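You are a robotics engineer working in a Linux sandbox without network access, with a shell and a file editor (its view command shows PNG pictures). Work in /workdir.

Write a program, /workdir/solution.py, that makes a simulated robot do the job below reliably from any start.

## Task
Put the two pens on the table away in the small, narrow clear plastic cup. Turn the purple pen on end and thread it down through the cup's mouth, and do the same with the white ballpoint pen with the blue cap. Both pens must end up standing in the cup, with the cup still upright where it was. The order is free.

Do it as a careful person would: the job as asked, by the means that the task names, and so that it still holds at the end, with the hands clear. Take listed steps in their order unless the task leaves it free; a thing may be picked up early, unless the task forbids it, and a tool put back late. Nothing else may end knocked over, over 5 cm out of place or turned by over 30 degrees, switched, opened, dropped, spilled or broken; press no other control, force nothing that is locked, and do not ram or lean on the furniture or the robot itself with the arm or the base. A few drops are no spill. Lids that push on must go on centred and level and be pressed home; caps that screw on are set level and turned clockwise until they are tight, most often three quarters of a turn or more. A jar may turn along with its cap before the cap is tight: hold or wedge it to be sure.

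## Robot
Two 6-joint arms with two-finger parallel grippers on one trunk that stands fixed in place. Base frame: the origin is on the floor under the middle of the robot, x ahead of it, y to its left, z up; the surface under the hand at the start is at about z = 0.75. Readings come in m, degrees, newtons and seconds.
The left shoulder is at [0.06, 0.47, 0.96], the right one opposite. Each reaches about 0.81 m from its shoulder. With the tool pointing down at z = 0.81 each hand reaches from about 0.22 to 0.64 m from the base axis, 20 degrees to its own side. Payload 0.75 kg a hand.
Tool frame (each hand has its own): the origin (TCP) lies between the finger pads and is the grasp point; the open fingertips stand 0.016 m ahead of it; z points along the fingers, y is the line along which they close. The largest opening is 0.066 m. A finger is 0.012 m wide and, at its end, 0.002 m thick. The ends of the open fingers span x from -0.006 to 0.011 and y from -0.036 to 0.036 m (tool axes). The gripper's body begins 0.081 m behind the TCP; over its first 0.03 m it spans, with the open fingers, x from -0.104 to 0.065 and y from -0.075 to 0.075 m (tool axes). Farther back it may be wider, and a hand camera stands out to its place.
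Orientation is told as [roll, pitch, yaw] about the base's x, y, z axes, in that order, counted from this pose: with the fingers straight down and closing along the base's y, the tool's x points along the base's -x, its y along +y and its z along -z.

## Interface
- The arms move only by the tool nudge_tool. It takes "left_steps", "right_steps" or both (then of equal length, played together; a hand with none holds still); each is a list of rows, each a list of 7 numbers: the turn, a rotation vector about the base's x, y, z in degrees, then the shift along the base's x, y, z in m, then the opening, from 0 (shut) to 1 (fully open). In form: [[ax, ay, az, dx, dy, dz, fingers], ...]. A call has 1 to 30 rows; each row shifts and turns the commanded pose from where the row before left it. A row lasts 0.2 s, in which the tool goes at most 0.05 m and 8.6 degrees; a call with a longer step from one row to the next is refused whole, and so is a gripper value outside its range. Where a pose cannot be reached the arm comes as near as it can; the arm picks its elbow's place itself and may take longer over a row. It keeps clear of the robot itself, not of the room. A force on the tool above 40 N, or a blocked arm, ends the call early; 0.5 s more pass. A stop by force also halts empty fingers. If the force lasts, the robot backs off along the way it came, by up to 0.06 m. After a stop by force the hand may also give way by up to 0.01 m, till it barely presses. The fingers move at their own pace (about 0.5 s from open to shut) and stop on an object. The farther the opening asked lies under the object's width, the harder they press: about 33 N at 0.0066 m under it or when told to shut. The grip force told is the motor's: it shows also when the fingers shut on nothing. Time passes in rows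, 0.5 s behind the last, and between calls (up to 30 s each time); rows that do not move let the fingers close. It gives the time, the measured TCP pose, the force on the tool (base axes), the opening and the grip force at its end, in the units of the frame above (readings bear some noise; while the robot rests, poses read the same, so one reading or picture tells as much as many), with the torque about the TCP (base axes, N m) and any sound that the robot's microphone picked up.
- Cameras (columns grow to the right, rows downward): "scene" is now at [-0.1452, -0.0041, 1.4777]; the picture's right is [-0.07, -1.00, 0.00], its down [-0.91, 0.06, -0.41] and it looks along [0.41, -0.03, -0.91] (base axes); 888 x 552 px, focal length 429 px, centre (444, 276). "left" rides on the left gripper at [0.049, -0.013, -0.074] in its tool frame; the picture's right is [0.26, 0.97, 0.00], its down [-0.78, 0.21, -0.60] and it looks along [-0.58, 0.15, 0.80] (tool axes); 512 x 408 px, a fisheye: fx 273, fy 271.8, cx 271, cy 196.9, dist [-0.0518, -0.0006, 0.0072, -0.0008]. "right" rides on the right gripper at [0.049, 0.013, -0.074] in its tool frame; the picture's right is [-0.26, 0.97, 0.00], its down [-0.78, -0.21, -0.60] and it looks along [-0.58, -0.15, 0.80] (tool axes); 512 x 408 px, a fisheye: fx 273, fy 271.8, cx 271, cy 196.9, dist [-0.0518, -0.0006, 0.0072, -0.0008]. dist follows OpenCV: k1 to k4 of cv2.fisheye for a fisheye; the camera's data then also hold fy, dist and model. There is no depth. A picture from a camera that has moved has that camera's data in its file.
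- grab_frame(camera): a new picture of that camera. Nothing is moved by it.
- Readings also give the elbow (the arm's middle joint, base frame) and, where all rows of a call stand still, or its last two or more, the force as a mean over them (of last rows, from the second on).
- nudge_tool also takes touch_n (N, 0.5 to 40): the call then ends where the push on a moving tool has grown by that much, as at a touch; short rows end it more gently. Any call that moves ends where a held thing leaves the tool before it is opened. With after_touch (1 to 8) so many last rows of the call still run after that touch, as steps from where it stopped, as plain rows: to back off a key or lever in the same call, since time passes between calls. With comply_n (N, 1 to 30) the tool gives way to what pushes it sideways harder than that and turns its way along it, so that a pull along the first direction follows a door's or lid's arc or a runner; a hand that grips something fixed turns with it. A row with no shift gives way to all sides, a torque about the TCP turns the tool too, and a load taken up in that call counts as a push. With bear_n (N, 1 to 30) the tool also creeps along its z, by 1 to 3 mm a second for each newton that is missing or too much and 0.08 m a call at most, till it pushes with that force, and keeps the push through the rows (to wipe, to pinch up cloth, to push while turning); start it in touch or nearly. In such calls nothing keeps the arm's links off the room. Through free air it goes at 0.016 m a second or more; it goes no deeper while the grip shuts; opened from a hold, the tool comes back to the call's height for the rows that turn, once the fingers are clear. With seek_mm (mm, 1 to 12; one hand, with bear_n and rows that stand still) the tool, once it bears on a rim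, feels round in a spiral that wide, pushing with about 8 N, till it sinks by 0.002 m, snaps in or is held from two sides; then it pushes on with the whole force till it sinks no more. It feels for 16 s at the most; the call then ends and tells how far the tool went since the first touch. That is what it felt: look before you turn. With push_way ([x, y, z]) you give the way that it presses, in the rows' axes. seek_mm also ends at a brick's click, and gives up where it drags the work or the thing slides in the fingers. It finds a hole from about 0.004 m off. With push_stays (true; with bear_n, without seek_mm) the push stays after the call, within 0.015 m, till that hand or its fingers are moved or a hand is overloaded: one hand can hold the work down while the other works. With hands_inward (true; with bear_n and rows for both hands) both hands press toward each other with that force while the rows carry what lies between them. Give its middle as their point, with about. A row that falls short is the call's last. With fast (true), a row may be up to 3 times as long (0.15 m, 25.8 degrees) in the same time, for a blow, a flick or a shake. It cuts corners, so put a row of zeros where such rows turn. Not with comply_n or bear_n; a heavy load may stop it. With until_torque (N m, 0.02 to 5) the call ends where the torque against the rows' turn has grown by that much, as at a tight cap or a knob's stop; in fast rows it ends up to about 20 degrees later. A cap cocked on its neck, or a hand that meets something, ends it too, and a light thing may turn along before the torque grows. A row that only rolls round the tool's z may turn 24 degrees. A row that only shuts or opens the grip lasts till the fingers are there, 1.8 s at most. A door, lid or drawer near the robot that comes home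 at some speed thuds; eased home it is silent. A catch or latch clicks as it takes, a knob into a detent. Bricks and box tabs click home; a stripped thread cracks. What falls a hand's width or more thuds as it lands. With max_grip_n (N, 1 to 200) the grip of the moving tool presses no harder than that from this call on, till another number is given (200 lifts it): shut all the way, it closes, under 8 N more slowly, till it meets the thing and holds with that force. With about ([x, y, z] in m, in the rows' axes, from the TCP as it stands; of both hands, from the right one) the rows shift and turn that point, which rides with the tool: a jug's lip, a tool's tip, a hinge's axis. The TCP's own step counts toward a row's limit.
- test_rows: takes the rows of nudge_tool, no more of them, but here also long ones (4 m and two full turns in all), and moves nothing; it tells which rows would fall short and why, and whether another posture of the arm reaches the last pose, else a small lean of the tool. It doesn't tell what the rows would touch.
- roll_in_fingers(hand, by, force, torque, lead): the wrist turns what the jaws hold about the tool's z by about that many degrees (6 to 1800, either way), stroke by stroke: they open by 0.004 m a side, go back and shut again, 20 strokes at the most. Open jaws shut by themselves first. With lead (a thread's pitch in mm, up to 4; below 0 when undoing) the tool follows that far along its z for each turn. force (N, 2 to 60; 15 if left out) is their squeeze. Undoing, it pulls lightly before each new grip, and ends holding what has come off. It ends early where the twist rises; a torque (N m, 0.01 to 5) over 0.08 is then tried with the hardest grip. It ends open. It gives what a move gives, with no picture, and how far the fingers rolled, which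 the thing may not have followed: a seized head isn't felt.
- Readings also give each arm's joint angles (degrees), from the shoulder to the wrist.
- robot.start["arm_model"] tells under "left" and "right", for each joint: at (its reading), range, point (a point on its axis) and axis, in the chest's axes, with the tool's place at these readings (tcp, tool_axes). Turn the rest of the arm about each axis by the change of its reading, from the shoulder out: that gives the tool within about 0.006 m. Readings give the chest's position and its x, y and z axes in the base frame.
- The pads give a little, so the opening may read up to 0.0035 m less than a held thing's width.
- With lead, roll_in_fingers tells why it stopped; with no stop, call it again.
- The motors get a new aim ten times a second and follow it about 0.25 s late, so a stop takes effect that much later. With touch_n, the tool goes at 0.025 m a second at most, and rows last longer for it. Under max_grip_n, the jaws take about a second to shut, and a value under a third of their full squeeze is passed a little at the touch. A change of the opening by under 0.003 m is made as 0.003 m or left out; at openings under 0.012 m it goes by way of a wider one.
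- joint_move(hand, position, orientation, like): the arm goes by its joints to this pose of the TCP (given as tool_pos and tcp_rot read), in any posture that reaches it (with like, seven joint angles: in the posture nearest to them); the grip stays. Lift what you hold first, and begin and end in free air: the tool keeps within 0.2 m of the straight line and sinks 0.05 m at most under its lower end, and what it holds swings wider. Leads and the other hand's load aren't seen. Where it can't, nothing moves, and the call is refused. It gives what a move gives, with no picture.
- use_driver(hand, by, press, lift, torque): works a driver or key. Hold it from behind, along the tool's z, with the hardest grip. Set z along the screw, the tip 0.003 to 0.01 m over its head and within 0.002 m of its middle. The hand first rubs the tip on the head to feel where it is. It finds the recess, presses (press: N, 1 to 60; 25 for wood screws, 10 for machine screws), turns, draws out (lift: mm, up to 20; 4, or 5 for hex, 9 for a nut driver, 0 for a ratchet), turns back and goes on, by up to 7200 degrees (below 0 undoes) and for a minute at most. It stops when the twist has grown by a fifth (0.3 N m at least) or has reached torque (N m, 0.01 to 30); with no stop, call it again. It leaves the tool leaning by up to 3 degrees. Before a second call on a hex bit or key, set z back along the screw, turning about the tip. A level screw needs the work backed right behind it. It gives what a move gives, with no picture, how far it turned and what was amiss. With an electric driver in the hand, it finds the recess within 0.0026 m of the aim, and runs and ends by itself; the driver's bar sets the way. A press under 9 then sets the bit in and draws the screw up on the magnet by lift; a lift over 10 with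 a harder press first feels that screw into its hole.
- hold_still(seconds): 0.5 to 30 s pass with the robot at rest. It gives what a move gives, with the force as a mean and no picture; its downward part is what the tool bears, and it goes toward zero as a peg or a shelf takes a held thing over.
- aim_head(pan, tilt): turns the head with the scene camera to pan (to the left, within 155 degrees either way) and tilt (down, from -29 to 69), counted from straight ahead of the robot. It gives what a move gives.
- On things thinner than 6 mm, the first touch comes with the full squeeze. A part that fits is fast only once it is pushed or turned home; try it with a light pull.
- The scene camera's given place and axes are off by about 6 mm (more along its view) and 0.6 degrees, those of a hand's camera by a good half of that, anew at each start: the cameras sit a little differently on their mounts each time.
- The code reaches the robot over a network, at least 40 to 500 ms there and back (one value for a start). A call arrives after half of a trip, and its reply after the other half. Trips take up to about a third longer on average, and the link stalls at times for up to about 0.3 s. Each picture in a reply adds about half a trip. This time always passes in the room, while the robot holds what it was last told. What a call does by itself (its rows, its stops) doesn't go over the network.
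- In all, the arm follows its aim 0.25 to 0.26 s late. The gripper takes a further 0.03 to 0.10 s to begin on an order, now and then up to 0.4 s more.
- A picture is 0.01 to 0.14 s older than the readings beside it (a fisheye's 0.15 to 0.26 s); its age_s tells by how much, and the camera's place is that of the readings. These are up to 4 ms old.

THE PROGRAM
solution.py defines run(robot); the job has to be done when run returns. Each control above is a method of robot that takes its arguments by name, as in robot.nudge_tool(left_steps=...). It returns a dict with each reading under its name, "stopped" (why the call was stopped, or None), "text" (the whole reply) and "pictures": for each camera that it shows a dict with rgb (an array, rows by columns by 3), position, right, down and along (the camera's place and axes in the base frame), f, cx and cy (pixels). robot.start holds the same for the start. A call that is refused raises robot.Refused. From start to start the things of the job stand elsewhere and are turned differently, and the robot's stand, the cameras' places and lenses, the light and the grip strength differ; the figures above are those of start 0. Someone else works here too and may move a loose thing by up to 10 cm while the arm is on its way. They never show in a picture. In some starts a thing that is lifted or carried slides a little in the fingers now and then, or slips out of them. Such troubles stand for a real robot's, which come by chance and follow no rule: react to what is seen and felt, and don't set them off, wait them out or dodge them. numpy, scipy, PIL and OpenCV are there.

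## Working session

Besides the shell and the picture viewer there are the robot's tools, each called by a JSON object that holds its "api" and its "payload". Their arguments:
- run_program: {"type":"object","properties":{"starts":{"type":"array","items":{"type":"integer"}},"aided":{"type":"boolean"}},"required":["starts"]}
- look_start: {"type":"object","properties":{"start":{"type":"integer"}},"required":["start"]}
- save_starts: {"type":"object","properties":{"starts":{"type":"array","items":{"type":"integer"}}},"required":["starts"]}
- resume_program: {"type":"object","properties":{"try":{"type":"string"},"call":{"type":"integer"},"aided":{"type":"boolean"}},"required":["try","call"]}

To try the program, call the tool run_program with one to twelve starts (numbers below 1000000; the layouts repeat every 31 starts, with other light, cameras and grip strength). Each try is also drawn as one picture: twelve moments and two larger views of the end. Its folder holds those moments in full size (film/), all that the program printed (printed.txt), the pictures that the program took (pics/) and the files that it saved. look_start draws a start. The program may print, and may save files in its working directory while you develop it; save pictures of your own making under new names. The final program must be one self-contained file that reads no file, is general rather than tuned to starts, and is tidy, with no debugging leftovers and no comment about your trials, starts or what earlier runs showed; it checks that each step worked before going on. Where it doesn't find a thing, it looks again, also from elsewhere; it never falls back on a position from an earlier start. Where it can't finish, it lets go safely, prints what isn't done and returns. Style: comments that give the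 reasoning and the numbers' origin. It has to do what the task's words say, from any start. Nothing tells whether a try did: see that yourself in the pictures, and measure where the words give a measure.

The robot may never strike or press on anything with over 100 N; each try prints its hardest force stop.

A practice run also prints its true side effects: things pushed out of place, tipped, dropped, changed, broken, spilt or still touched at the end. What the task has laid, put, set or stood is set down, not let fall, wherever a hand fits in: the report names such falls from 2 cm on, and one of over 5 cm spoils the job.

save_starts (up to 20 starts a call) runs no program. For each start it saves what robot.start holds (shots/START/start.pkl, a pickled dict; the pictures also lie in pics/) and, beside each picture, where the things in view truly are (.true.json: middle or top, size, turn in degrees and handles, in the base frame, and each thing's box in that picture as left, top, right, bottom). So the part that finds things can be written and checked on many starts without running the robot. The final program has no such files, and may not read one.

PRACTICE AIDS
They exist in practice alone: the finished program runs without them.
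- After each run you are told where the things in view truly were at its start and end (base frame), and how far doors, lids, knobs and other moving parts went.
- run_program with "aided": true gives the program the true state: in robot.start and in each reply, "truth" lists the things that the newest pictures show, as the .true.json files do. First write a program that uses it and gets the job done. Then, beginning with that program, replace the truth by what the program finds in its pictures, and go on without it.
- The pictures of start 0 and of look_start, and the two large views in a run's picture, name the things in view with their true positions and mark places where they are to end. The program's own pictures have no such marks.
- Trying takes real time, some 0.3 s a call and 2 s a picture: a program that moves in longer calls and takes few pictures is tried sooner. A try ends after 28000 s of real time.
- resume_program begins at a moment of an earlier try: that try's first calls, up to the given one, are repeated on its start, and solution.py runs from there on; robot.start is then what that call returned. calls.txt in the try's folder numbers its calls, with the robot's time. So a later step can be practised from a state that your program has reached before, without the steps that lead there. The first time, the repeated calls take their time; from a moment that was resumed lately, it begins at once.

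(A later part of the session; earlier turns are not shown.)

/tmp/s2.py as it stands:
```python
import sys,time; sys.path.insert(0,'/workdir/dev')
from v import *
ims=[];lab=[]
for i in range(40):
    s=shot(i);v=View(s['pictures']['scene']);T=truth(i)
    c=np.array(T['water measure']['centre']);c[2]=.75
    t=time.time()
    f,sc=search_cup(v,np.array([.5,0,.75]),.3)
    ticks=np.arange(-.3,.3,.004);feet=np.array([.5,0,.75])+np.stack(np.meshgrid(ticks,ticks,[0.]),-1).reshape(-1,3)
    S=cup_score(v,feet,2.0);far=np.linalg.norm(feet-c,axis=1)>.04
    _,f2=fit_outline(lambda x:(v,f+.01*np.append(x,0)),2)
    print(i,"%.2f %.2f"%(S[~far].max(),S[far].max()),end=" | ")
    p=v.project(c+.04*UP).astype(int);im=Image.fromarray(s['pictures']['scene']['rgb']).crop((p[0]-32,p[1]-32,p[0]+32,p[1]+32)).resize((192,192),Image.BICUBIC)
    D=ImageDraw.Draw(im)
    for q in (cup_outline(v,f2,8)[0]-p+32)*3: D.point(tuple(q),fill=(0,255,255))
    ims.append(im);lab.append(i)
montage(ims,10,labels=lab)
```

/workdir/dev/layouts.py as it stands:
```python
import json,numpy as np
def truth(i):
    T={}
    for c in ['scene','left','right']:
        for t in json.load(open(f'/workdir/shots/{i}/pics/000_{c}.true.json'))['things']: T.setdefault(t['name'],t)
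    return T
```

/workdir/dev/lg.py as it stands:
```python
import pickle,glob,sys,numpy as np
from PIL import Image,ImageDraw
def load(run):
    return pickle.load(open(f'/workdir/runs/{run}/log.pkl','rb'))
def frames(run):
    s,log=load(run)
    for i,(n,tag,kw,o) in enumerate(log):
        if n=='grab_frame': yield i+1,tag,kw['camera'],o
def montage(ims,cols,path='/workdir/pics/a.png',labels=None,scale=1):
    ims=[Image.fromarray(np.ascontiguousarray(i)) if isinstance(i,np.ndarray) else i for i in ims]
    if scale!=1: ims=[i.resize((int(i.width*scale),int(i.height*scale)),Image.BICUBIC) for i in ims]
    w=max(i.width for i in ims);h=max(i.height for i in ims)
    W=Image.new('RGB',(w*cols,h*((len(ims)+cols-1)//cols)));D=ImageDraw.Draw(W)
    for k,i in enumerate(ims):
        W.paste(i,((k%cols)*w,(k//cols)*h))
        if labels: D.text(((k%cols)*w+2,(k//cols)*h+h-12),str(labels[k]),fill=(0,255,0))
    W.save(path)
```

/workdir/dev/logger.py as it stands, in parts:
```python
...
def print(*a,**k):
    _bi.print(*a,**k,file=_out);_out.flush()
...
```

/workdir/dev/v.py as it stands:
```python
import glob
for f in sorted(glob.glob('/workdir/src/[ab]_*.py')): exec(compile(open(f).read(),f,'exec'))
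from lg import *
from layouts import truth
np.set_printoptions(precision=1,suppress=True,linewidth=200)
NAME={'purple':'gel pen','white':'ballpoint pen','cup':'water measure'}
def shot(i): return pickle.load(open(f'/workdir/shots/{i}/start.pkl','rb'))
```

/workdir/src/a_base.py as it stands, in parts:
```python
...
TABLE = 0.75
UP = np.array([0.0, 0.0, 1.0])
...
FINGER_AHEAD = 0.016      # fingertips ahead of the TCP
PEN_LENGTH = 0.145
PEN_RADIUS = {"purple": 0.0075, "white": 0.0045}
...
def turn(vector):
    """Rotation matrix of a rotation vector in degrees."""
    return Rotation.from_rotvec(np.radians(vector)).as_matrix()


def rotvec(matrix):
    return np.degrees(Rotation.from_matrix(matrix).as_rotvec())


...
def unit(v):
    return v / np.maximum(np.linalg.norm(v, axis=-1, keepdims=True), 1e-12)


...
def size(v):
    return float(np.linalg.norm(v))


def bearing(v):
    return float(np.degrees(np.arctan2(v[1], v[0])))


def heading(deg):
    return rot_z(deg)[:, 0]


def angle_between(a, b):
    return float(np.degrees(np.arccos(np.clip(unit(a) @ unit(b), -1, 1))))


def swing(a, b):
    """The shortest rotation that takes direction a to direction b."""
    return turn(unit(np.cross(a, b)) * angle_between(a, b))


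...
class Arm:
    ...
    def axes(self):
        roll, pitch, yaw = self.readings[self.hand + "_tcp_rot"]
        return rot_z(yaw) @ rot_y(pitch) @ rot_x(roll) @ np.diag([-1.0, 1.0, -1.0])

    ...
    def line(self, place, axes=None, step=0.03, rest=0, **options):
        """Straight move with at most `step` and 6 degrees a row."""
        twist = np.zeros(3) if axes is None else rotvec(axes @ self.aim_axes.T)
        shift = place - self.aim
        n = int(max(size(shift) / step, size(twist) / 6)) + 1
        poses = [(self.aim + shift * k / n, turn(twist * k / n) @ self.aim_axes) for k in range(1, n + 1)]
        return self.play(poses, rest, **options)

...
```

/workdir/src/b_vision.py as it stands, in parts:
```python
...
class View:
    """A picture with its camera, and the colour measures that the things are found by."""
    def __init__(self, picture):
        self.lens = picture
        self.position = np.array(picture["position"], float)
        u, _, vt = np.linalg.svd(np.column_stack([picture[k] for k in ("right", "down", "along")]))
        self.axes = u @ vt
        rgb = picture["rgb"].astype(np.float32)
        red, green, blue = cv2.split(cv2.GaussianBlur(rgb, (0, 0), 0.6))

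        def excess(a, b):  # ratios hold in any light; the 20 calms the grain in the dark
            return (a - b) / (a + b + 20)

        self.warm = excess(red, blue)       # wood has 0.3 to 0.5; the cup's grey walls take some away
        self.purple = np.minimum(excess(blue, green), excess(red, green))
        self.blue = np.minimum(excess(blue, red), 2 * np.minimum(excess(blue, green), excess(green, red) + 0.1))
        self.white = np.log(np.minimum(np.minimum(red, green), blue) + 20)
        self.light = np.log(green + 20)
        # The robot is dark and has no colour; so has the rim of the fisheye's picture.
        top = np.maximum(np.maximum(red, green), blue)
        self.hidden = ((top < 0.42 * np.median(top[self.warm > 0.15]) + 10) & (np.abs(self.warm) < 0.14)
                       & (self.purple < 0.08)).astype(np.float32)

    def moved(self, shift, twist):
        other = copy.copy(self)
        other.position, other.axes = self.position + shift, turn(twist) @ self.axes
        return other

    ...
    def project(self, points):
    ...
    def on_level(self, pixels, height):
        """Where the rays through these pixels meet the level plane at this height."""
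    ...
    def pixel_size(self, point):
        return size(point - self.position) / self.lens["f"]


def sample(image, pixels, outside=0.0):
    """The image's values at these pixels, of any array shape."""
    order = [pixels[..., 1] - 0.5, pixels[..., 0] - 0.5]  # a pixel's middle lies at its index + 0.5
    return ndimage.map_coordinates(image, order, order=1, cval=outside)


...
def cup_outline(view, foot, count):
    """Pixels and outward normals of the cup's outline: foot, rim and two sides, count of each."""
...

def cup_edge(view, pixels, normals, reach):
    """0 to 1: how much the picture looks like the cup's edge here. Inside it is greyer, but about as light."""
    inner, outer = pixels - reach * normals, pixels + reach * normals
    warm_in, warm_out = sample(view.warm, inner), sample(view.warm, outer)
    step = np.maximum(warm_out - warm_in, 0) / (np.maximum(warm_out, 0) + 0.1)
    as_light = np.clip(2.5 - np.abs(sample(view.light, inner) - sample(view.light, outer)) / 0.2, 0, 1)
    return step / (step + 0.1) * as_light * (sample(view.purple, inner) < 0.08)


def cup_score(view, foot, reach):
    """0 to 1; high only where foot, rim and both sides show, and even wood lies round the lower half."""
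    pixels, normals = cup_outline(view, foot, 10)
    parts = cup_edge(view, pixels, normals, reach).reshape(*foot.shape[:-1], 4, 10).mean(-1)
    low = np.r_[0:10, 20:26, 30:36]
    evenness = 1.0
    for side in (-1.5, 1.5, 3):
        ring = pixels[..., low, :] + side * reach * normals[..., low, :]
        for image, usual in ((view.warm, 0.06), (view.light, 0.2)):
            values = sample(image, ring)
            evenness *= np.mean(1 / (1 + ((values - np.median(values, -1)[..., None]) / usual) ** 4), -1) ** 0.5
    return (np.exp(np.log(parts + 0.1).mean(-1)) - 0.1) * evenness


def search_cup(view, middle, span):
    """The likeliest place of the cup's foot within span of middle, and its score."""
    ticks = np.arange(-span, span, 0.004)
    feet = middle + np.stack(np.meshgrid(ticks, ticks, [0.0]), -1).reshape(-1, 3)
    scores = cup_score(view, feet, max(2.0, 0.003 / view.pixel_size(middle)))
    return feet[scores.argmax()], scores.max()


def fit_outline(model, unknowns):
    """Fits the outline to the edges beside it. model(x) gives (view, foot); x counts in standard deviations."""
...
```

View /workdir/pics/a.png

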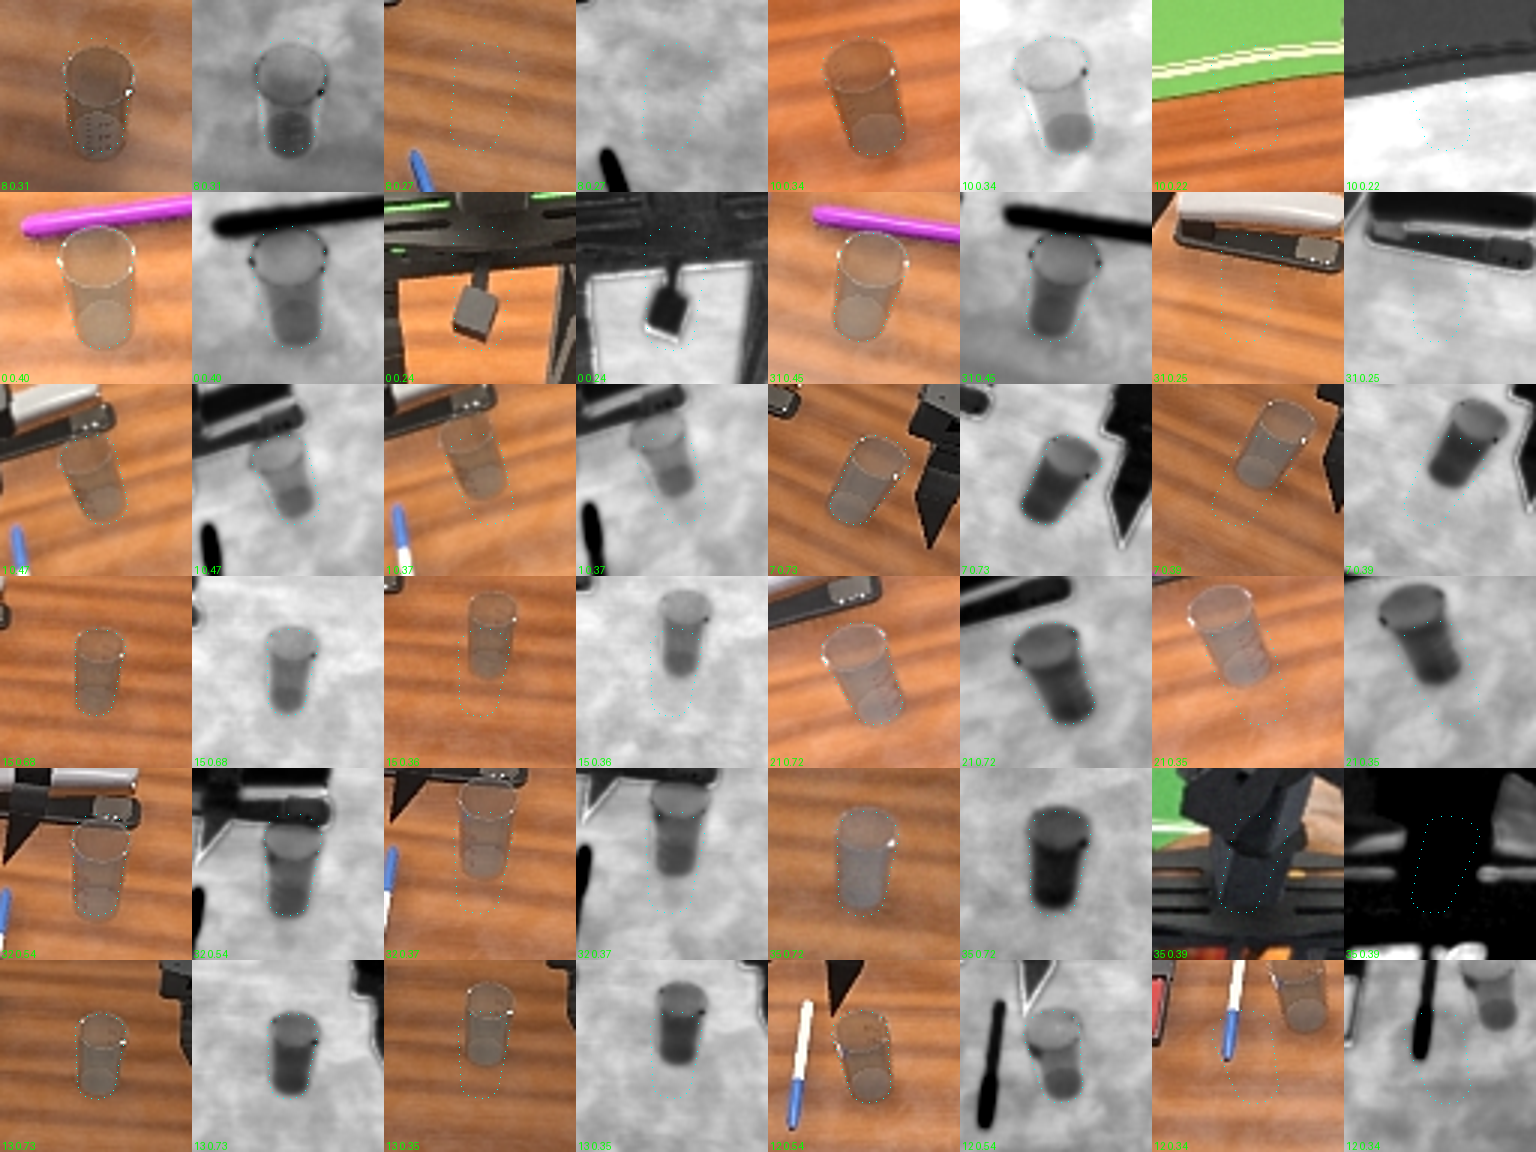

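```bash
cd /workdir && python3 - <<'E'
s=open('src/b_vision.py').read()
a=s.index('def cup_edge');b=s.index('def search_cup')
s=s[:a]+'''def cup_edge(view, pixels, normals, reach):
    """0 to 1: how much the picture looks like the cup's edge here. Inside, the wood looks duller."""
    inner, outer = pixels - reach * normals, pixels + reach * normals
    step = np.maximum(sample(view.wood, outer) - sample(view.wood, inner) - 0.03, 0)
    as_light = np.clip(3 - np.abs(sample(view.light, inner) - sample(view.light, outer)) / 0.2, 0, 1)
    return step / (step + 0.12) * as_light * (sample(view.purple, inner) < 0.08)


def cup_score(view, foot, reach):
    """0 to 1; high only where foot, rim and both sides show, and even wood lies round the lower half."""
    pixels, normals = cup_outline(view, foot, 10)
    parts = cup_edge(view, pixels, normals, reach).reshape(*foot.shape[:-1], 4, 10).mean(-1)
    score = np.exp(np.log(parts + [0.02, 0.2, 0.05, 0.05]) @ [0.3, 0.2, 0.25, 0.25])
    low = np.r_[0:10, 20:26, 30:36]
    for side in (-1.5, 3):
        ring = pixels[..., low, :] + side * reach * normals[..., low, :]
        for image, usual in ((view.warm, 0.08), (view.light, 0.25)):
            values = sample(image, ring)
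            score *= np.mean(1 / (1 + ((values - np.median(values, -1)[..., None]) / usual) ** 4), -1) ** 0.7
    return score * np.clip(np.median(sample(view.warm, ring), -1) / 0.1, 0, 1)


'''+s[b:]
s=s.replace('''        self.purple = np.min''','''        self.wood = 2 * self.warm + 0.7 * np.log(red + 20)
        self.purple = np.min''')
open('src/b_vision.py','w').write(s)
E
sed -i 's/far=np.linalg.norm(feet-c,axis=1)>.04/far=np.linalg.norm(feet-c,axis=1)>.07/' /tmp/s2.py; python3 /tmp/s2.py
```

```text
0 0.60 0.29 | 1 0.66 0.33 | 2 0.69 0.30 | 3 0.74 0.33 | 4 0.82 0.29 | 5 0.33 0.36 | 6 0.81 0.32 | 7 0.85 0.30 | 8 0.55 0.25 | 9 0.78 0.34 | 10 0.63 0.27 | 11 0.81 0.30 | 12 0.75 0.34 | 13 0.84 0.38 | 14 0.84 0.41 | 15 0.82 0.31 | 16 0.81 0.29 | 17 0.77 0.30 | 18 0.76 0.35 | 19 0.82 0.31 | 20 0.75 0.26 | 21 0.83 0.33 | 22 0.82 0.31 | 23 0.74 0.43 | 24 0.78 0.33 | 25 0.75 0.31 | 26 0.82 0.37 | 27 0.73 0.31 | 28 0.79 0.28 | 29 0.40 0.35 | 30 0.82 0.28 | 31 0.63 0.35 | 32 0.70 0.32 | 33 0.69 0.26 | 34 0.82 0.30 | 35 0.85 0.29 | 36 0.83 0.35 | 37 0.77 0.35 | 38 0.79 0.29 | 39 0.70 0.45 | 
```

```bash
cd /workdir && python3 - <<'E'
s=open('src/b_vision.py').read()
a=s.index('def search_cup')
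s=s[:a]+'''def fit_outline(model, x):
    """Fits the outline to the edges beside it. model(x) gives (view, foot); x counts in standard deviations."""
    for reach in (4, 3, 2, 2):
        view, foot = model(x)
        pixels, normals = cup_outline(view, foot, 24)
        offsets = np.linspace(-reach, reach, 41)
        edges = cup_edge(view, pixels[:, None] + offsets[:, None] * normals[:, None], normals[:, None], 1.3)
        peaks = np.maximum(edges - 0.9 * edges.max(1, keepdims=True), 0) + 1e-9
        found = pixels + normals * (peaks @ offsets / peaks.sum(1))[:, None]
        weights = edges.max(1) ** 2

        def misses(x):
            off = np.sum((cup_outline(*model(x), 24)[0] - found) * normals, -1)
            return np.concatenate([weights * np.arctan(off / 0.7), 0.5 * x])  # arctan: stray edges count little

        x = least_squares(misses, x, max_nfev=20).x
    return model(x)


def find_cup(view, middle, span):
    """The likeliest place of the cup's foot within span of middle in the scene picture, and its score."""
    ticks = np.arange(-span, span, 0.003)
    feet = middle + np.stack(np.meshgrid(ticks, ticks, [0.0]), -1).reshape(-1, 3)
    scores = cup_score(view, feet, 2.0)
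    best = feet[scores.argmax()]
    return fit_outline(lambda x: (view, best + 0.01 * np.append(x, 0)), np.zeros(2))[1], scores.max()


def anchor(view, foot):
    """A hand camera's view, with its pose mended so that the cup stands at foot, and the cup's score.

    The readings give that pose only to some 0.015 m and 4 degrees; from the mended one,
    what is near the cup is measured against the cup itself."""
    sight = unit(foot - view.position)
    across = unit(np.cross(sight, UP))
    ticks = np.arange(-0.06, 0.06, 0.003)
    grid = np.stack(np.meshgrid(ticks, ticks, [-0.02, 0, 0.02]), -1).reshape(-1, 3)
    feet = foot + grid @ [across, np.cross(across, sight), sight]
    rolls = (-5, 0, 5)
    scores = np.array([cup_score(view.moved(0, roll * sight), feet, 3.0) for roll in rolls])
    k, best = np.unravel_index(scores.argmax(), scores.shape)
    seen = feet[best] - view.position
    shift = (size(foot - view.position) - size(seen)) * sight
    twist = rotvec(swing(seen, sight) @ turn(rolls[k] * sight))
    view = fit_outline(lambda x: (view.moved(0.015 * x[:3], 4 * x[3:]), foot), np.append(shift / 0.015, twist / 4))[0]
    return view, cup_score(view, foot, 2.5)
'''
open('src/b_vision.py','w').write(s)
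E
cat > /tmp/s4.py <<'E'
import sys,time; sys.path.insert(0,'/workdir/dev')
from v import *
ims=[];lab=[]
for run in ['007_start28','007_start5','007_start14','007_start1','006_start2','006_start5']:
  for c,tag,cam,o in frames(run):
    if cam=='scene' or tag.split()[0] not in('cup','after'): continue
    T={t['name']:t for t in o['truth']}
    if 'water measure' not in T: print(run,tag,'no cup');continue
    f=np.array(T['water measure']['centre']);f[2]=.75
    v=View(o['pictures'][cam]);t=time.time()
    w,sc=anchor(v,f)
    print(run,tag,cam,'%.2f'%sc,(w.position-v.position)*1000,rotvec(w.axes@v.axes.T),'d',size(f-v.position).__round__(3),'rot',o[cam+'_tcp_rot'],'%.1fs'%(time.time()-t))
    p=w.project(f+.04*UP).astype(int);im=Image.fromarray(o['pictures'][cam]['rgb']).crop((p[0]-60,p[1]-60,p[0]+60,p[1]+60)).resize((300,300),Image.BICUBIC)
    D=ImageDraw.Draw(im)
    for q in (cup_outline(w,f,14)[0]-p+60)*2.5: D.ellipse((q[0]-.6,q[1]-.6,q[0]+.6,q[1]+.6),fill=(0,255,255))
    ims.append(im);lab.append(run[4:]+tag+' %.2f'%sc)
montage(ims,6,labels=lab)
E
python3 /tmp/s4.py
```

```text
Traceback (most recent call last):
  File "/tmp/s4.py", line 12, in <module>
    print(run,tag,cam,'%.2f'%sc,(w.position-v.position)*1000,rotvec(w.axes@v.axes.T),'d',size(f-v.position).__round__(3),'rot',o[cam+'_tcp_rot'],'%.1fs'%(time.time()-t))
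                                                                                                                               ~^^^^^^^^^^^^^^^^
KeyError: 'right_tcp_rot'
```

```bash
cd /workdir && sed -i "s/'rot',o\[cam+'_tcp_rot'\]/'down',round(angle_between(v.axes[:,2],UP)-90)/" /tmp/s4.py && python3 /tmp/s4.py
```

```text
007_start28 cup white right 0.25 [  4.4   1.1 -10.7] [ 0.7  0.4 -0.8] d 0.317 down 34 0.6s
007_start28 after white right 0.26 [-0.1  0.3 -7.6] [-0.4 -0.9  0.1] d 0.314 down 34 0.6s
007_start28 cup purple left 0.79 [-5.8  2.4 -7.5] [-2.5 -1.4 -0.4] d 0.289 down 71 0.5s
007_start28 after purple left 0.65 [-5.4  2.6 -6.3] [-2.5 -1.1 -0.3] d 0.285 down 70 0.5s
007_start5 cup purple left 0.79 [5.9 0.7 4.2] [-1.1  2.5  1.3] d 0.315 down 34 0.5s
007_start5 after purple left 0.75 [5.2 1.3 2.1] [-1.3  2.1  1.2] d 0.313 down 34 0.5s
007_start5 cup white right 0.55 [-6.5 -0.3 25.6] [ 1.9 -1.2  0.8] d 0.336 down 40 0.5s
007_start5 after white right 0.49 [-9.1 -4.9 19.5] [1.  0.2 0.6] d 0.337 down 40 0.6s
007_start14 cup purple left 0.81 [ 3.1  2.1 -8.6] [1.  0.3 1.1] d 0.317 down 34 0.5s
007_start14 after purple left 0.75 [ 5.   0.1 -6.3] [1.4 1.  1.2] d 0.315 down 34 0.5s
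007_start14 cup white right 0.59 [-9.2 -3.5 -6.2] [0.3 0.3 0.9] d 0.306 down 55 0.5s
007_start14 after white right 0.52 [-10.5  -6.   -7. ] [0.9 0.3 0.7] d 0.304 down 56 0.5s
007_start1 cup white right 0.74 [-4.3  3.8 -3.3] [-1.2 -2.2  1.7] d 0.317 down 34 0.5s
007_start1 after white right 0.71 [-8.  -0.2 -4.8] [-0.5 -2.8  1.6] d 0.315 down 34 0.5s
006_start2 cup white right 0.55 [ -7.6 -21.   -2.8] [ 2.6  1.1 -1.8] d 0.318 down 33 0.5s
006_start2 after white right 0.50 [ -7.4 -26.2   3.7] [ 2.7  1.9 -2.3] d 0.326 down 34 0.5s
006_start2 cup purple left 0.68 [-8.9 16.8 -8.5] [-1.9 -1.9  0.6] d 0.305 down 55 0.5s
006_start2 after purple left 0.49 [-5.6 14.9 -6.7] [-1.9 -0.8  1.1] d 0.301 down 56 0.5s
006_start5 cup purple left 0.78 [5.5 1.2 3.6] [-1.3  2.4  1.3] d 0.315 down 34 0.5s
006_start5 after purple left 0.17 [-15.9   2.3  -1. ] [-0.9  0.6 -1.5] d 0.327 down 34 0.6s
006_start5 cup white right 0.10 [ -1.3  -1.9 -10.4] [-4.2  3.4  0.1] d 0.476 down 77 0.5s
006_start5 after white right 0.13 [  2.3   0.2 -14.6] [-3.4  4.5 -0.8] d 0.473 down 77 0.5s
```

View /workdir/pics/a.png

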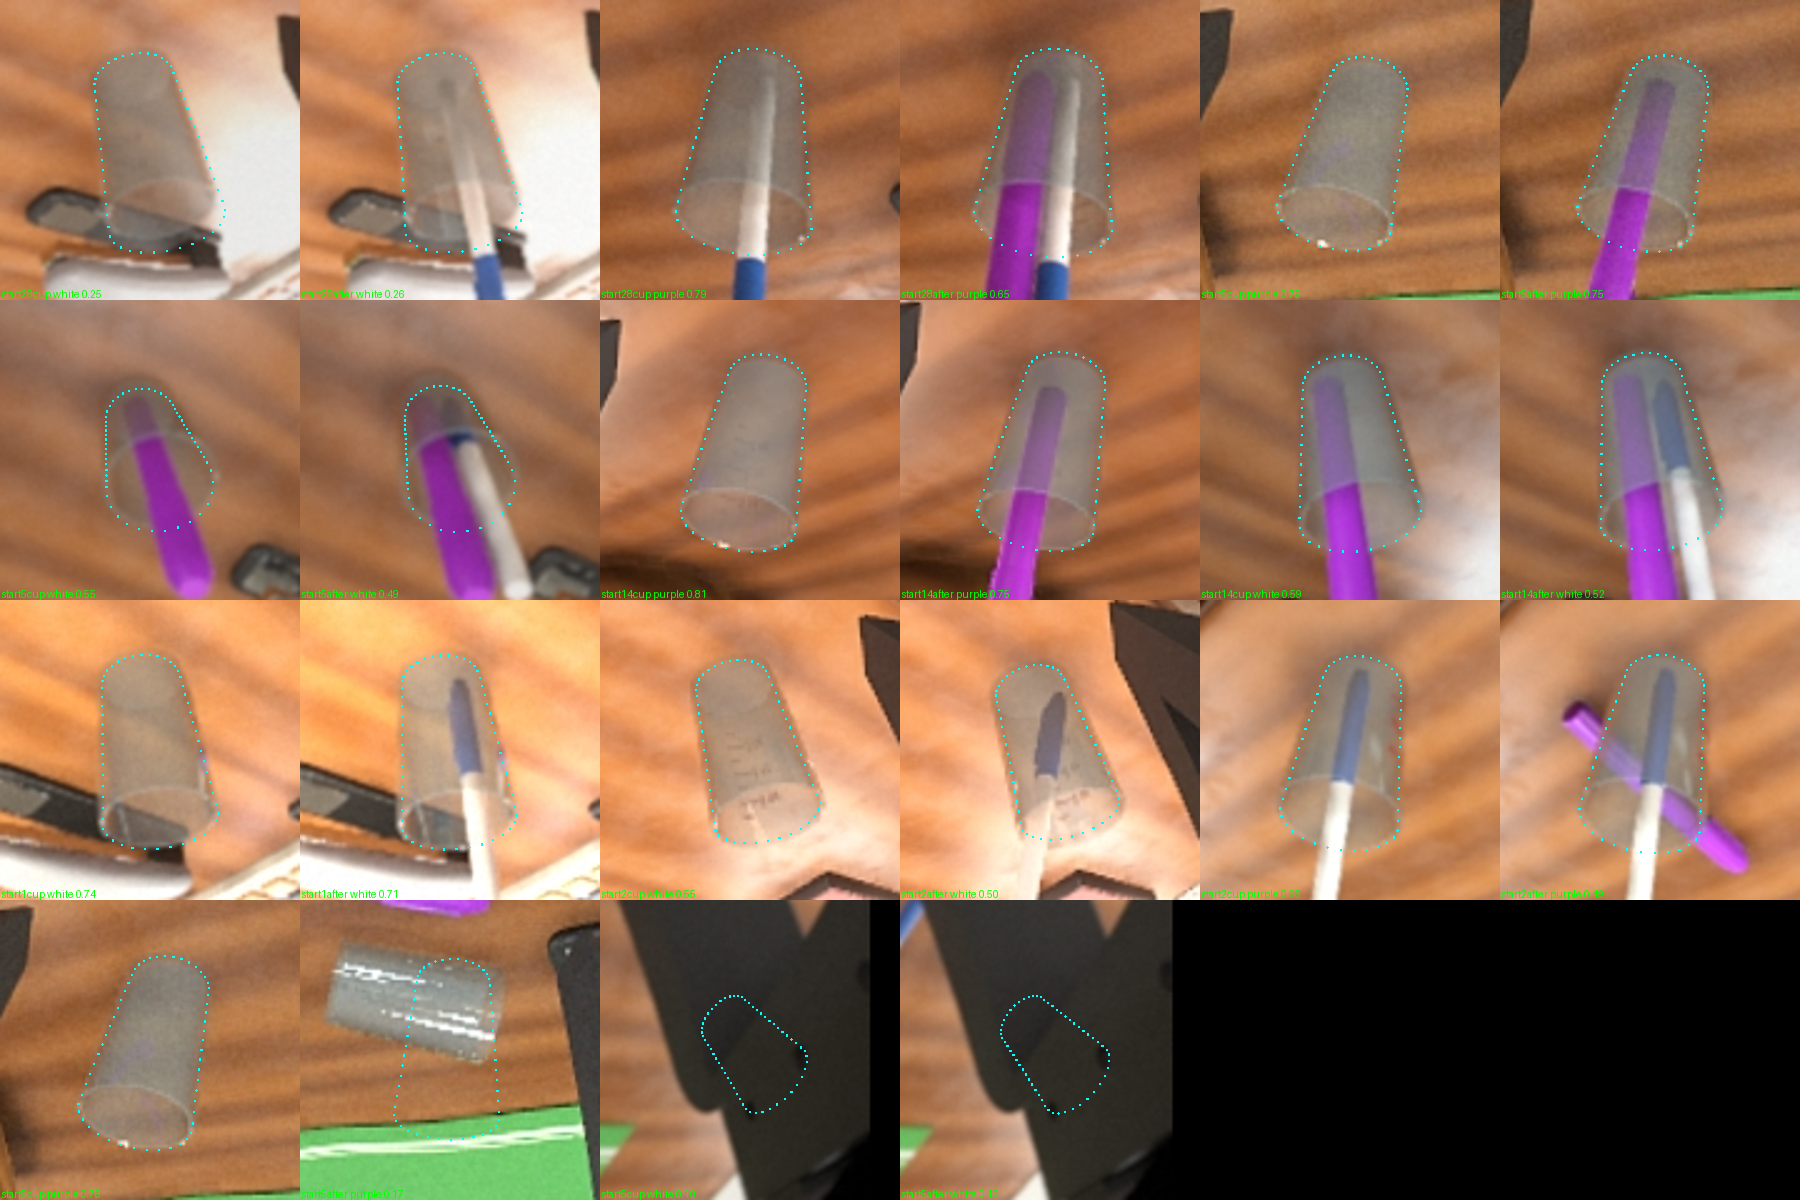

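```bash
cd /workdir && cat >> src/b_vision.py <<'E'


# ---------------------------------------------------------------- the pens
class Pen:
    """A pen's middle and axis; the white one's axis points to its cap."""

    def __init__(self, kind, middle, axis):
        self.kind, self.middle, self.axis = kind, middle, unit(axis)
        self.radius = PEN_RADIUS[kind]

    def ends(self):
        """The lower end and the upper one."""
        half = PEN_LENGTH / 2 * self.axis * (1 if self.axis[2] >= 0 else -1)
        return self.middle - half, self.middle + half

    def colours(self):
        """Which colour runs from where to where along the axis."""
        half = PEN_LENGTH / 2
        if self.kind == "purple":
            return [("purple", -half, half)]
        return [("blue", half - CAP_LENGTH, half), ("white", -half, half - CAP_LENGTH)]


def bar(view, colour, pixels, radius, blur):
    """0 to 1 over a strip of pixels: a bar of this colour has its middle here. Lengths count in columns."""
    values = sample(getattr(view, colour), pixels, np.nan)
    if colour == "white":
        fits = np.clip((0.3 - np.abs(sample(view.warm, pixels))) / 0.1, 0, 1) * (1 - sample(view.hidden, pixels))
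    else:
        fits = np.clip((values - 0.03) / 0.06, 0, 1)
        values = np.clip(values, 0, 0.25) * 4

    def beside(image, columns):
        return ndimage.shift(image, (0, columns), order=1, mode="nearest")

    inner, outer = max(radius - blur, 0.3 * radius), radius + blur
    steps = [np.nan_to_num(beside(values, side * inner) - beside(values, side * outer)).clip(0) for side in (-1, 1)]
    # Both edges have to show; a mere edge of something wide has only one.
    step = np.sqrt(steps[0] * steps[1])
    return ndimage.uniform_filter1d(fits, int(2 * inner) | 1, axis=1) * 1.25 * step / (step + 0.25)


def trace(view, pen, reach, lean):
    """Looks for the pen within reach (m) and lean (degrees) of where it is expected.

    Returns the share of its length that shows, and what the view tells as rows (normal, s, point, sigma):
    the pen's axis, at s from its middle, lies in the plane through point."""
    along_step, side_step = 0.001, 0.0005
    across = unit(np.cross(pen.axis, pen.middle - view.position))
    slope_most = np.tan(np.radians(lean))
    n, m = int((PEN_LENGTH / 2 + reach) / along_step) + 4, int((reach + 0.09 * slope_most + 0.015) / side_step)
    s, u = np.arange(-n, n + 1) * along_step, np.arange(-m, m + 1) * side_step
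    # The picture is drawn anew on a plane through the pen: there a pen is a straight bar of its true size.
    pixels = view.project(pen.middle + s[:, None, None] * pen.axis + u[:, None] * across)
    pixel = view.pixel_size(pen.middle)
    shows = 1 - np.maximum(sample(view.hidden, pixels, 1.0),
                           sample(view.blue if pen.kind == "purple" else view.purple, pixels) > 0.1)
    bars = [bar(view, c, pixels, pen.radius / side_step, 1.3 * pixel / side_step) for c, _, _ in pen.colours()]
    # A missing colour speaks against a place, unless something hides it. White may vanish in glare.
    votes = [0.5 * (b - 0.25 * shows) if c == "white" else b - 0.4 * shows for b, (c, _, _) in zip(bars, pen.colours())]
    shifts = np.flatnonzero(np.abs(s) <= reach)
    best = None
    for slope in np.linspace(-slope_most, slope_most, 2 * int(lean / 0.6) + 1):
        k = slope * along_step / side_step
        total = -3 * ((s[shifts, None] ** 2 + u ** 2) / reach ** 2 + (slope / slope_most) ** 2)
        for vote, (_, start, end) in zip(votes, pen.colours()):
            summed = cv2.warpAffine(vote.astype(np.float32), np.array([[1, -k, k * n], [0, 1, 0]]), vote.shape[::-1]).cumsum(0)
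            total = total + summed[shifts + round(end / along_step)] - summed[shifts + round(start / along_step)]
        total[:, np.abs(u) > reach] = -np.inf
        if best is None or total.max() > best[0]:
            column = np.unravel_index(total.argmax(), total.shape)[1]
            best = total.max(), slope, u[column], total[:, column]
    _, slope, offset, profile = best
    chance = np.exp(profile - profile.max())
    shift = np.average(s[shifts], weights=chance)
    doubt = np.sqrt(np.average((s[shifts] - shift) ** 2, weights=chance))

    def point(along, side):
        return pen.middle + along * pen.axis + side * across

    axis, rows, seen = unit(pen.axis + slope * across), [], {}
    ray = unit(point(shift, offset + slope * shift) - view.position)
    rows.append((unit(axis - (axis @ ray) * ray), 0.0, view.position, 2 * pixel + 2 * doubt))
    for strength, (colour, start, end) in zip(bars, pen.colours()):
        seen[colour] = 0.0
        for i in np.flatnonzero((s > shift + start + 0.003) & (s < shift + end - 0.003))[::3]:
            near = strength[i] * (np.abs(u - offset - slope * s[i]) < 0.001 + 1.5 * pixel)
            if near.max() > 0.3:
                side = np.average(u, weights=(near - 0.7 * near.max()).clip(0))
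                normal = unit(np.cross(axis, point(s[i], side) - view.position))
                rows.append((normal, s[i] - shift, view.position, 1.5 * pixel / near.max()))
                seen[colour] += 3 * along_step
    return seen, rows


def fuse(expected, rows, doubt, lying):
    """The pen that fits these rows best, each end held to the expected one with that doubt (m)."""
    half = PEN_LENGTH / 2
    for s, normal in itertools.product((-half, half), np.eye(3)):
        rows = rows + [(normal, s, expected.middle + s * expected.axis, 1e-5 if lying and normal[2] else doubt)]
    matrix = np.array([np.concatenate([normal, s * normal]) / sigma for normal, s, _, sigma in rows])
    wanted = np.array([normal @ point / sigma for normal, _, point, sigma in rows])
    axis = expected.axis
    for _ in range(3):  # the last row keeps the axis of unit length
        x = np.linalg.lstsq(np.vstack([matrix, np.r_[0, 0, 0, 1e4 * axis]]), np.append(wanted, 1e4), rcond=None)[0]
        axis = unit(x[3:])
    return Pen(expected.kind, x[:3], axis)


def measure(views, expected, reach, lean, lying=False):
    """The pen near the expected one, from all these views, and how much of each colour each view shows (m)."""
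    pen = expected
    for share in (1.0, 0.5, 0.25):  # each round searches closer round the result of the last
        traces = [trace(view, pen, max(reach * share, 0.008), max(lean * share, 5)) for view in views]
        pen = fuse(expected, [row for seen, rows in traces if sum(seen.values()) > 0.015 for row in rows], reach, lying)
    return pen, [seen for seen, _ in traces]


def find_lying(view, kind):
    """The pen of this kind that lies on the table in the scene picture, or None."""
    mask = (view.purple if kind == "purple" else view.blue) > 0.12
    count, labels = cv2.connectedComponents(mask.astype(np.uint8))
    best, most = None, 0.7 * PEN_LENGTH
    for label in np.flatnonzero(np.bincount(labels.ravel())[1:] >= 12) + 1:
        points = view.on_level(np.argwhere(labels == label)[:, ::-1] + 0.5, TABLE + PEN_RADIUS[kind])
        middle = points.mean(0)
        _, spread, axes = np.linalg.svd(points - middle, full_matrices=False)
        length, width = spread[:2] * np.sqrt(12 / len(points))
        if not (0.1 < middle[0] < 0.9 and abs(middle[1]) < 0.65 and 0.02 < length < 0.2 and width < 0.03):
            continue
        for axis in [axes[0]] if kind == "purple" else [axes[0], -axes[0]]:
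            behind = 0.0 if kind == "purple" else (PEN_LENGTH - CAP_LENGTH) / 2
            pen, (seen,) = measure([view], Pen(kind, middle - behind * axis, axis), 0.025, 20, lying=True)
            if sum(seen.values()) > most and min(seen.values()) > 0.02:
                best, most = pen, sum(seen.values())
    return best
E
sed -i 's/^PEN_LENGTH = 0.145/PEN_LENGTH, CAP_LENGTH = 0.145, 0.048/' src/a_base.py
cat > /tmp/s5.py <<'E'
import sys,time; sys.path.insert(0,'/workdir/dev')
from v import *
for i in range(40):
    s=shot(i);v=View(s['pictures']['scene']);T=truth(i);t=time.time();out=''
    c=np.array(T['water measure']['centre']);c[2]=.75
    f,sc=find_cup(v,c,.03)
    for k in ('purple','white'):
        p=find_lying(v,k)
        if p is None: out+=' | %s None'%k;continue
        tt=T[NAME[k]];d=heading(tt['yaw']+90);e=p.middle-tt['centre']-(f-c)
        _,seen=measure([v],p,.01,5,True)
        out+=' | %5.1f %5.1f %4.0f %s'%(e@p.axis*1e3,np.cross(e,p.axis)[2]*1e3,angle_between(p.axis,d),[round(x*1e3) for x in seen[0].values()])
    print(i,out,'%.1fs'%(time.time()-t))
E
python3 /tmp/s5.py
```

```text
0  |  -0.8  -1.8    1 [141] |  -4.0   2.0    0 [42, 93] 0.5s
1  |  -3.1  -0.2    0 [141] |  -4.9   2.5    1 [42, 93] 0.4s
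2  |   2.2   0.9    0 [141] |  -2.0   0.0    0 [42, 93] 0.5s
3  |   1.6  -2.9    2 [141] |  -2.0   2.7    0 [42, 93] 0.5s
4  |  -2.5   1.1    0 [141] |  -1.1   2.3    0 [42, 93] 0.4s
5  |   0.4   1.1    0 [141] |  -4.2   0.7    0 [42, 93] 0.5s
6  |   1.2   1.4  179 [141] |  -3.8   2.2    0 [42, 93] 0.4s
7  |  -0.3  -1.9  180 [141] |  -3.7   0.8    1 [42, 93] 0.4s
8  |  -0.6   3.4    0 [141] |  -1.2  -2.5    1 [42, 93] 0.5s
9  |   0.1  -2.1    1 [141] |  -1.3   0.2    1 [42, 93] 0.4s
10  |   2.1   0.2    0 [141] |  -1.9   0.6    1 [42, 93] 0.5s
11  |  -0.3  -0.0  180 [141] |  -5.5  -0.2    0 [42, 93] 0.4s
12  |   4.1   2.0  179 [141] |  -3.1  -0.8    0 [42, 93] 0.4s
13  |   1.4   0.9  180 [141] |  -1.0   1.4    1 [42, 93] 0.4s
14  |  -0.7  -0.3    0 [141] |  -3.6  -0.9    0 [42, 93] 0.4s
15  |   1.3  -4.6  180 [141] |   2.0   1.2    1 [42, 93] 0.4s
16  |   2.4   0.9  180 [141] |  -3.8   0.8    0 [42, 93] 0.4s
17  |   2.6  -3.3  180 [141] |  -2.0  -0.6    0 [42, 93] 0.4s
18  |  -2.5  -1.9    1 [141] |  -3.3  -1.4    1 [42, 93] 0.4s
19  |   0.7  -0.2    1 [141] |  -1.7  -0.7    1 [42, 93] 0.5s
20  |   1.7  -0.3  180 [141] |  -2.3   2.6    1 [42, 84] 0.4s
21  |  -1.4   2.9    0 [141] |  -1.2   1.1    0 [42, 93] 0.4s
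22  |  -1.6  -0.6  180 [141] |  -3.3  -1.8    1 [42, 93] 0.4s
23  |   4.0   1.2  180 [141] |  -2.9  -0.5    0 [42, 93] 0.4s
24  |  -1.2   0.4    0 [141] |  -1.7   1.3    0 [42, 93] 0.5s
25  |  -0.2  -6.1    0 [141] |  -4.3   1.9    0 [42, 93] 0.5s
26  |  -0.0  -0.2  179 [141] |  -1.9  -1.2    1 [42, 93] 0.4s
27  |  -7.4  -1.4  180 [141] |   0.2   3.3    0 [42, 93] 0.4s
28  |   0.2   1.3    1 [141] |  -1.2  -1.1    1 [42, 93] 0.4s
29  |  -2.1   4.8  180 [141] |   4.2   0.7    1 [42, 93] 0.4s
30  |  -0.6  -0.2  180 [129] |  -4.7   4.6    1 [42, 93] 0.4s
31  |  -1.7  -3.2    0 [141] |  -2.3   2.6    1 [42, 93] 0.5s
32  |   1.7  -2.4    0 [141] |  -3.8  -0.2    0 [42, 93] 0.4s
33  |   0.5   4.1    1 [141] |  -4.1   1.0    0 [42, 93] 0.5s
34  |   1.4   3.3    0 [141] |  -3.6  -0.7    0 [42, 93] 0.5s
35  |  -0.4   1.9    1 [141] |  -1.7  -0.7    1 [42, 93] 0.4s
36  |   1.2   3.3    0 [141] |  -5.3  -4.4    0 [42, 93] 0.4s
37  |   2.2  -0.5  180 [141] |  -3.6  -0.9    0 [42, 93] 0.4s
38  |   0.8   3.6    0 [141] |  -3.7   3.9    1 [42, 93] 0.4s
39  |   0.6   4.3    0 [141] |  -3.5  -1.7    0 [42, 93] 0.5s
```

```bash
cd /workdir && cat > /tmp/s6.py <<'E'
import sys,time; sys.path.insert(0,'/workdir/dev')
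from v import *
def strip(v,p,w=.02):
    ac=unit(np.cross(p.axis,p.middle-v.position));s=np.arange(-.09,.09,.0002);u=np.arange(-w,w,.0002)
    px=v.project(p.middle+s[None,:,None]*p.axis+u[:,None,None]*ac)
    return np.stack([sample(v.lens['rgb'][...,c].astype(float),px) for c in range(3)],-1)
acc={'purple':[],'white':[]}
for i in range(40):
    s=shot(i);v=View(s['pictures']['scene']);T=truth(i)
    for k in acc:
        p=find_lying(v,k);d=heading(T[NAME[k]]['yaw']+90)
        if p.axis@d<0:p.axis=-p.axis
        acc[k].append(strip(v,p,.015))
ims=[np.mean(acc[k],0).astype(np.uint8) for k in acc];lab=['avg','avg']
for run in ['007_start28','007_start5','007_start14']:
  for c,tag,cam,o in frames(run):
    if tag.split()[0]!='hover1': continue
    k=tag.split()[1];T={t['name']:t for t in o['truth']}[NAME[k]];v=View(o['pictures'][cam])
    p0=Pen(k,np.array(T['centre']),heading(T['yaw']+90))
    p,seen=measure([v],p0,.03,12,True)
    print(run,tag,(p.middle-p0.middle)*1000,bearing(p.axis)-bearing(p0.axis),seen)
    ims.append(strip(v,p,.015).astype(np.uint8));lab.append(run+tag)
out=[]
for im in ims:
    im=Image.fromarray(im);D=ImageDraw.Draw(im)
    for s in (-.0725,.0725-.048,.0725): D.line([((s+.09)/.0002,0),((s+.09)/.0002,30)],fill=(0,255,255))
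    for r in (.0045,.0075): 
        for sg in(-1,1): D.line([(0,75+sg*r/.0002),(40,75+sg*r/.0002)],fill=(0,255,255))
    out.append(im)
montage(out,2,labels=lab)
E
python3 /tmp/s6.py
```

```text
007_start28 hover1 white [-0. -0.  0.] -9.947598300641403e-13 [{'blue': 0.0, 'white': 0.0}]
007_start28 hover1 purple [0. 0. 0.] 5.186961971048731e-12 [{'purple': 0.0}]
007_start5 hover1 purple [-0. -0.  0.] -1.7962520360015333e-11 [{'purple': 0.0}]
007_start5 hover1 white [-0. -0.  0.] 9.404921286204626e-12 [{'blue': 0.0, 'white': 0.0}]
007_start14 hover1 purple [-0.  0.  0.] -9.36495325731812e-12 [{'purple': 0.0}]
007_start14 hover1 white [-0. -0.  0.] -2.9842794901924208e-12 [{'blue': 0.0, 'white': 0.0}]
```

```bash
cd /workdir && python3 - <<'E'
s=open('src/b_vision.py').read()
s=s.replace("values = sample(getattr(view, colour), pixels, np.nan)","values = sample(getattr(view, colour), pixels)")
s=s.replace("[np.nan_to_num(beside(values, side * inner) - beside(values, side * outer)).clip(0) for","[(beside(values, side * inner) - beside(values, side * outer)).clip(0) for")
open('src/b_vision.py','w').write(s)
E
python3 /tmp/s6.py
```

```text
007_start28 hover1 white [-2.3  5.9  0. ] 0.5021029316229715 [{'blue': 0.042, 'white': 0.06900000000000002}]
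007_start28 hover1 purple [ 2.6 -6.2  0. ] 1.288086413206841 [{'purple': 0.12000000000000006}]
007_start5 hover1 purple [ 3.4 -6.4 -0. ] 0.797428772830429 [{'purple': 0.12600000000000006}]
007_start5 hover1 white [ 0.5 -4.3  0. ] -2.488107085484806 [{'blue': 0.020999999999999998, 'white': 0.09300000000000004}]
007_start14 hover1 purple [ 2.6 12.6  0. ] -3.5725836172979655 [{'purple': 0.13200000000000006}]
007_start14 hover1 white [ 5.5 -8.8 -0. ] -2.032860280581076 [{'blue': 0.026999999999999996, 'white': 0.09300000000000004}]
```

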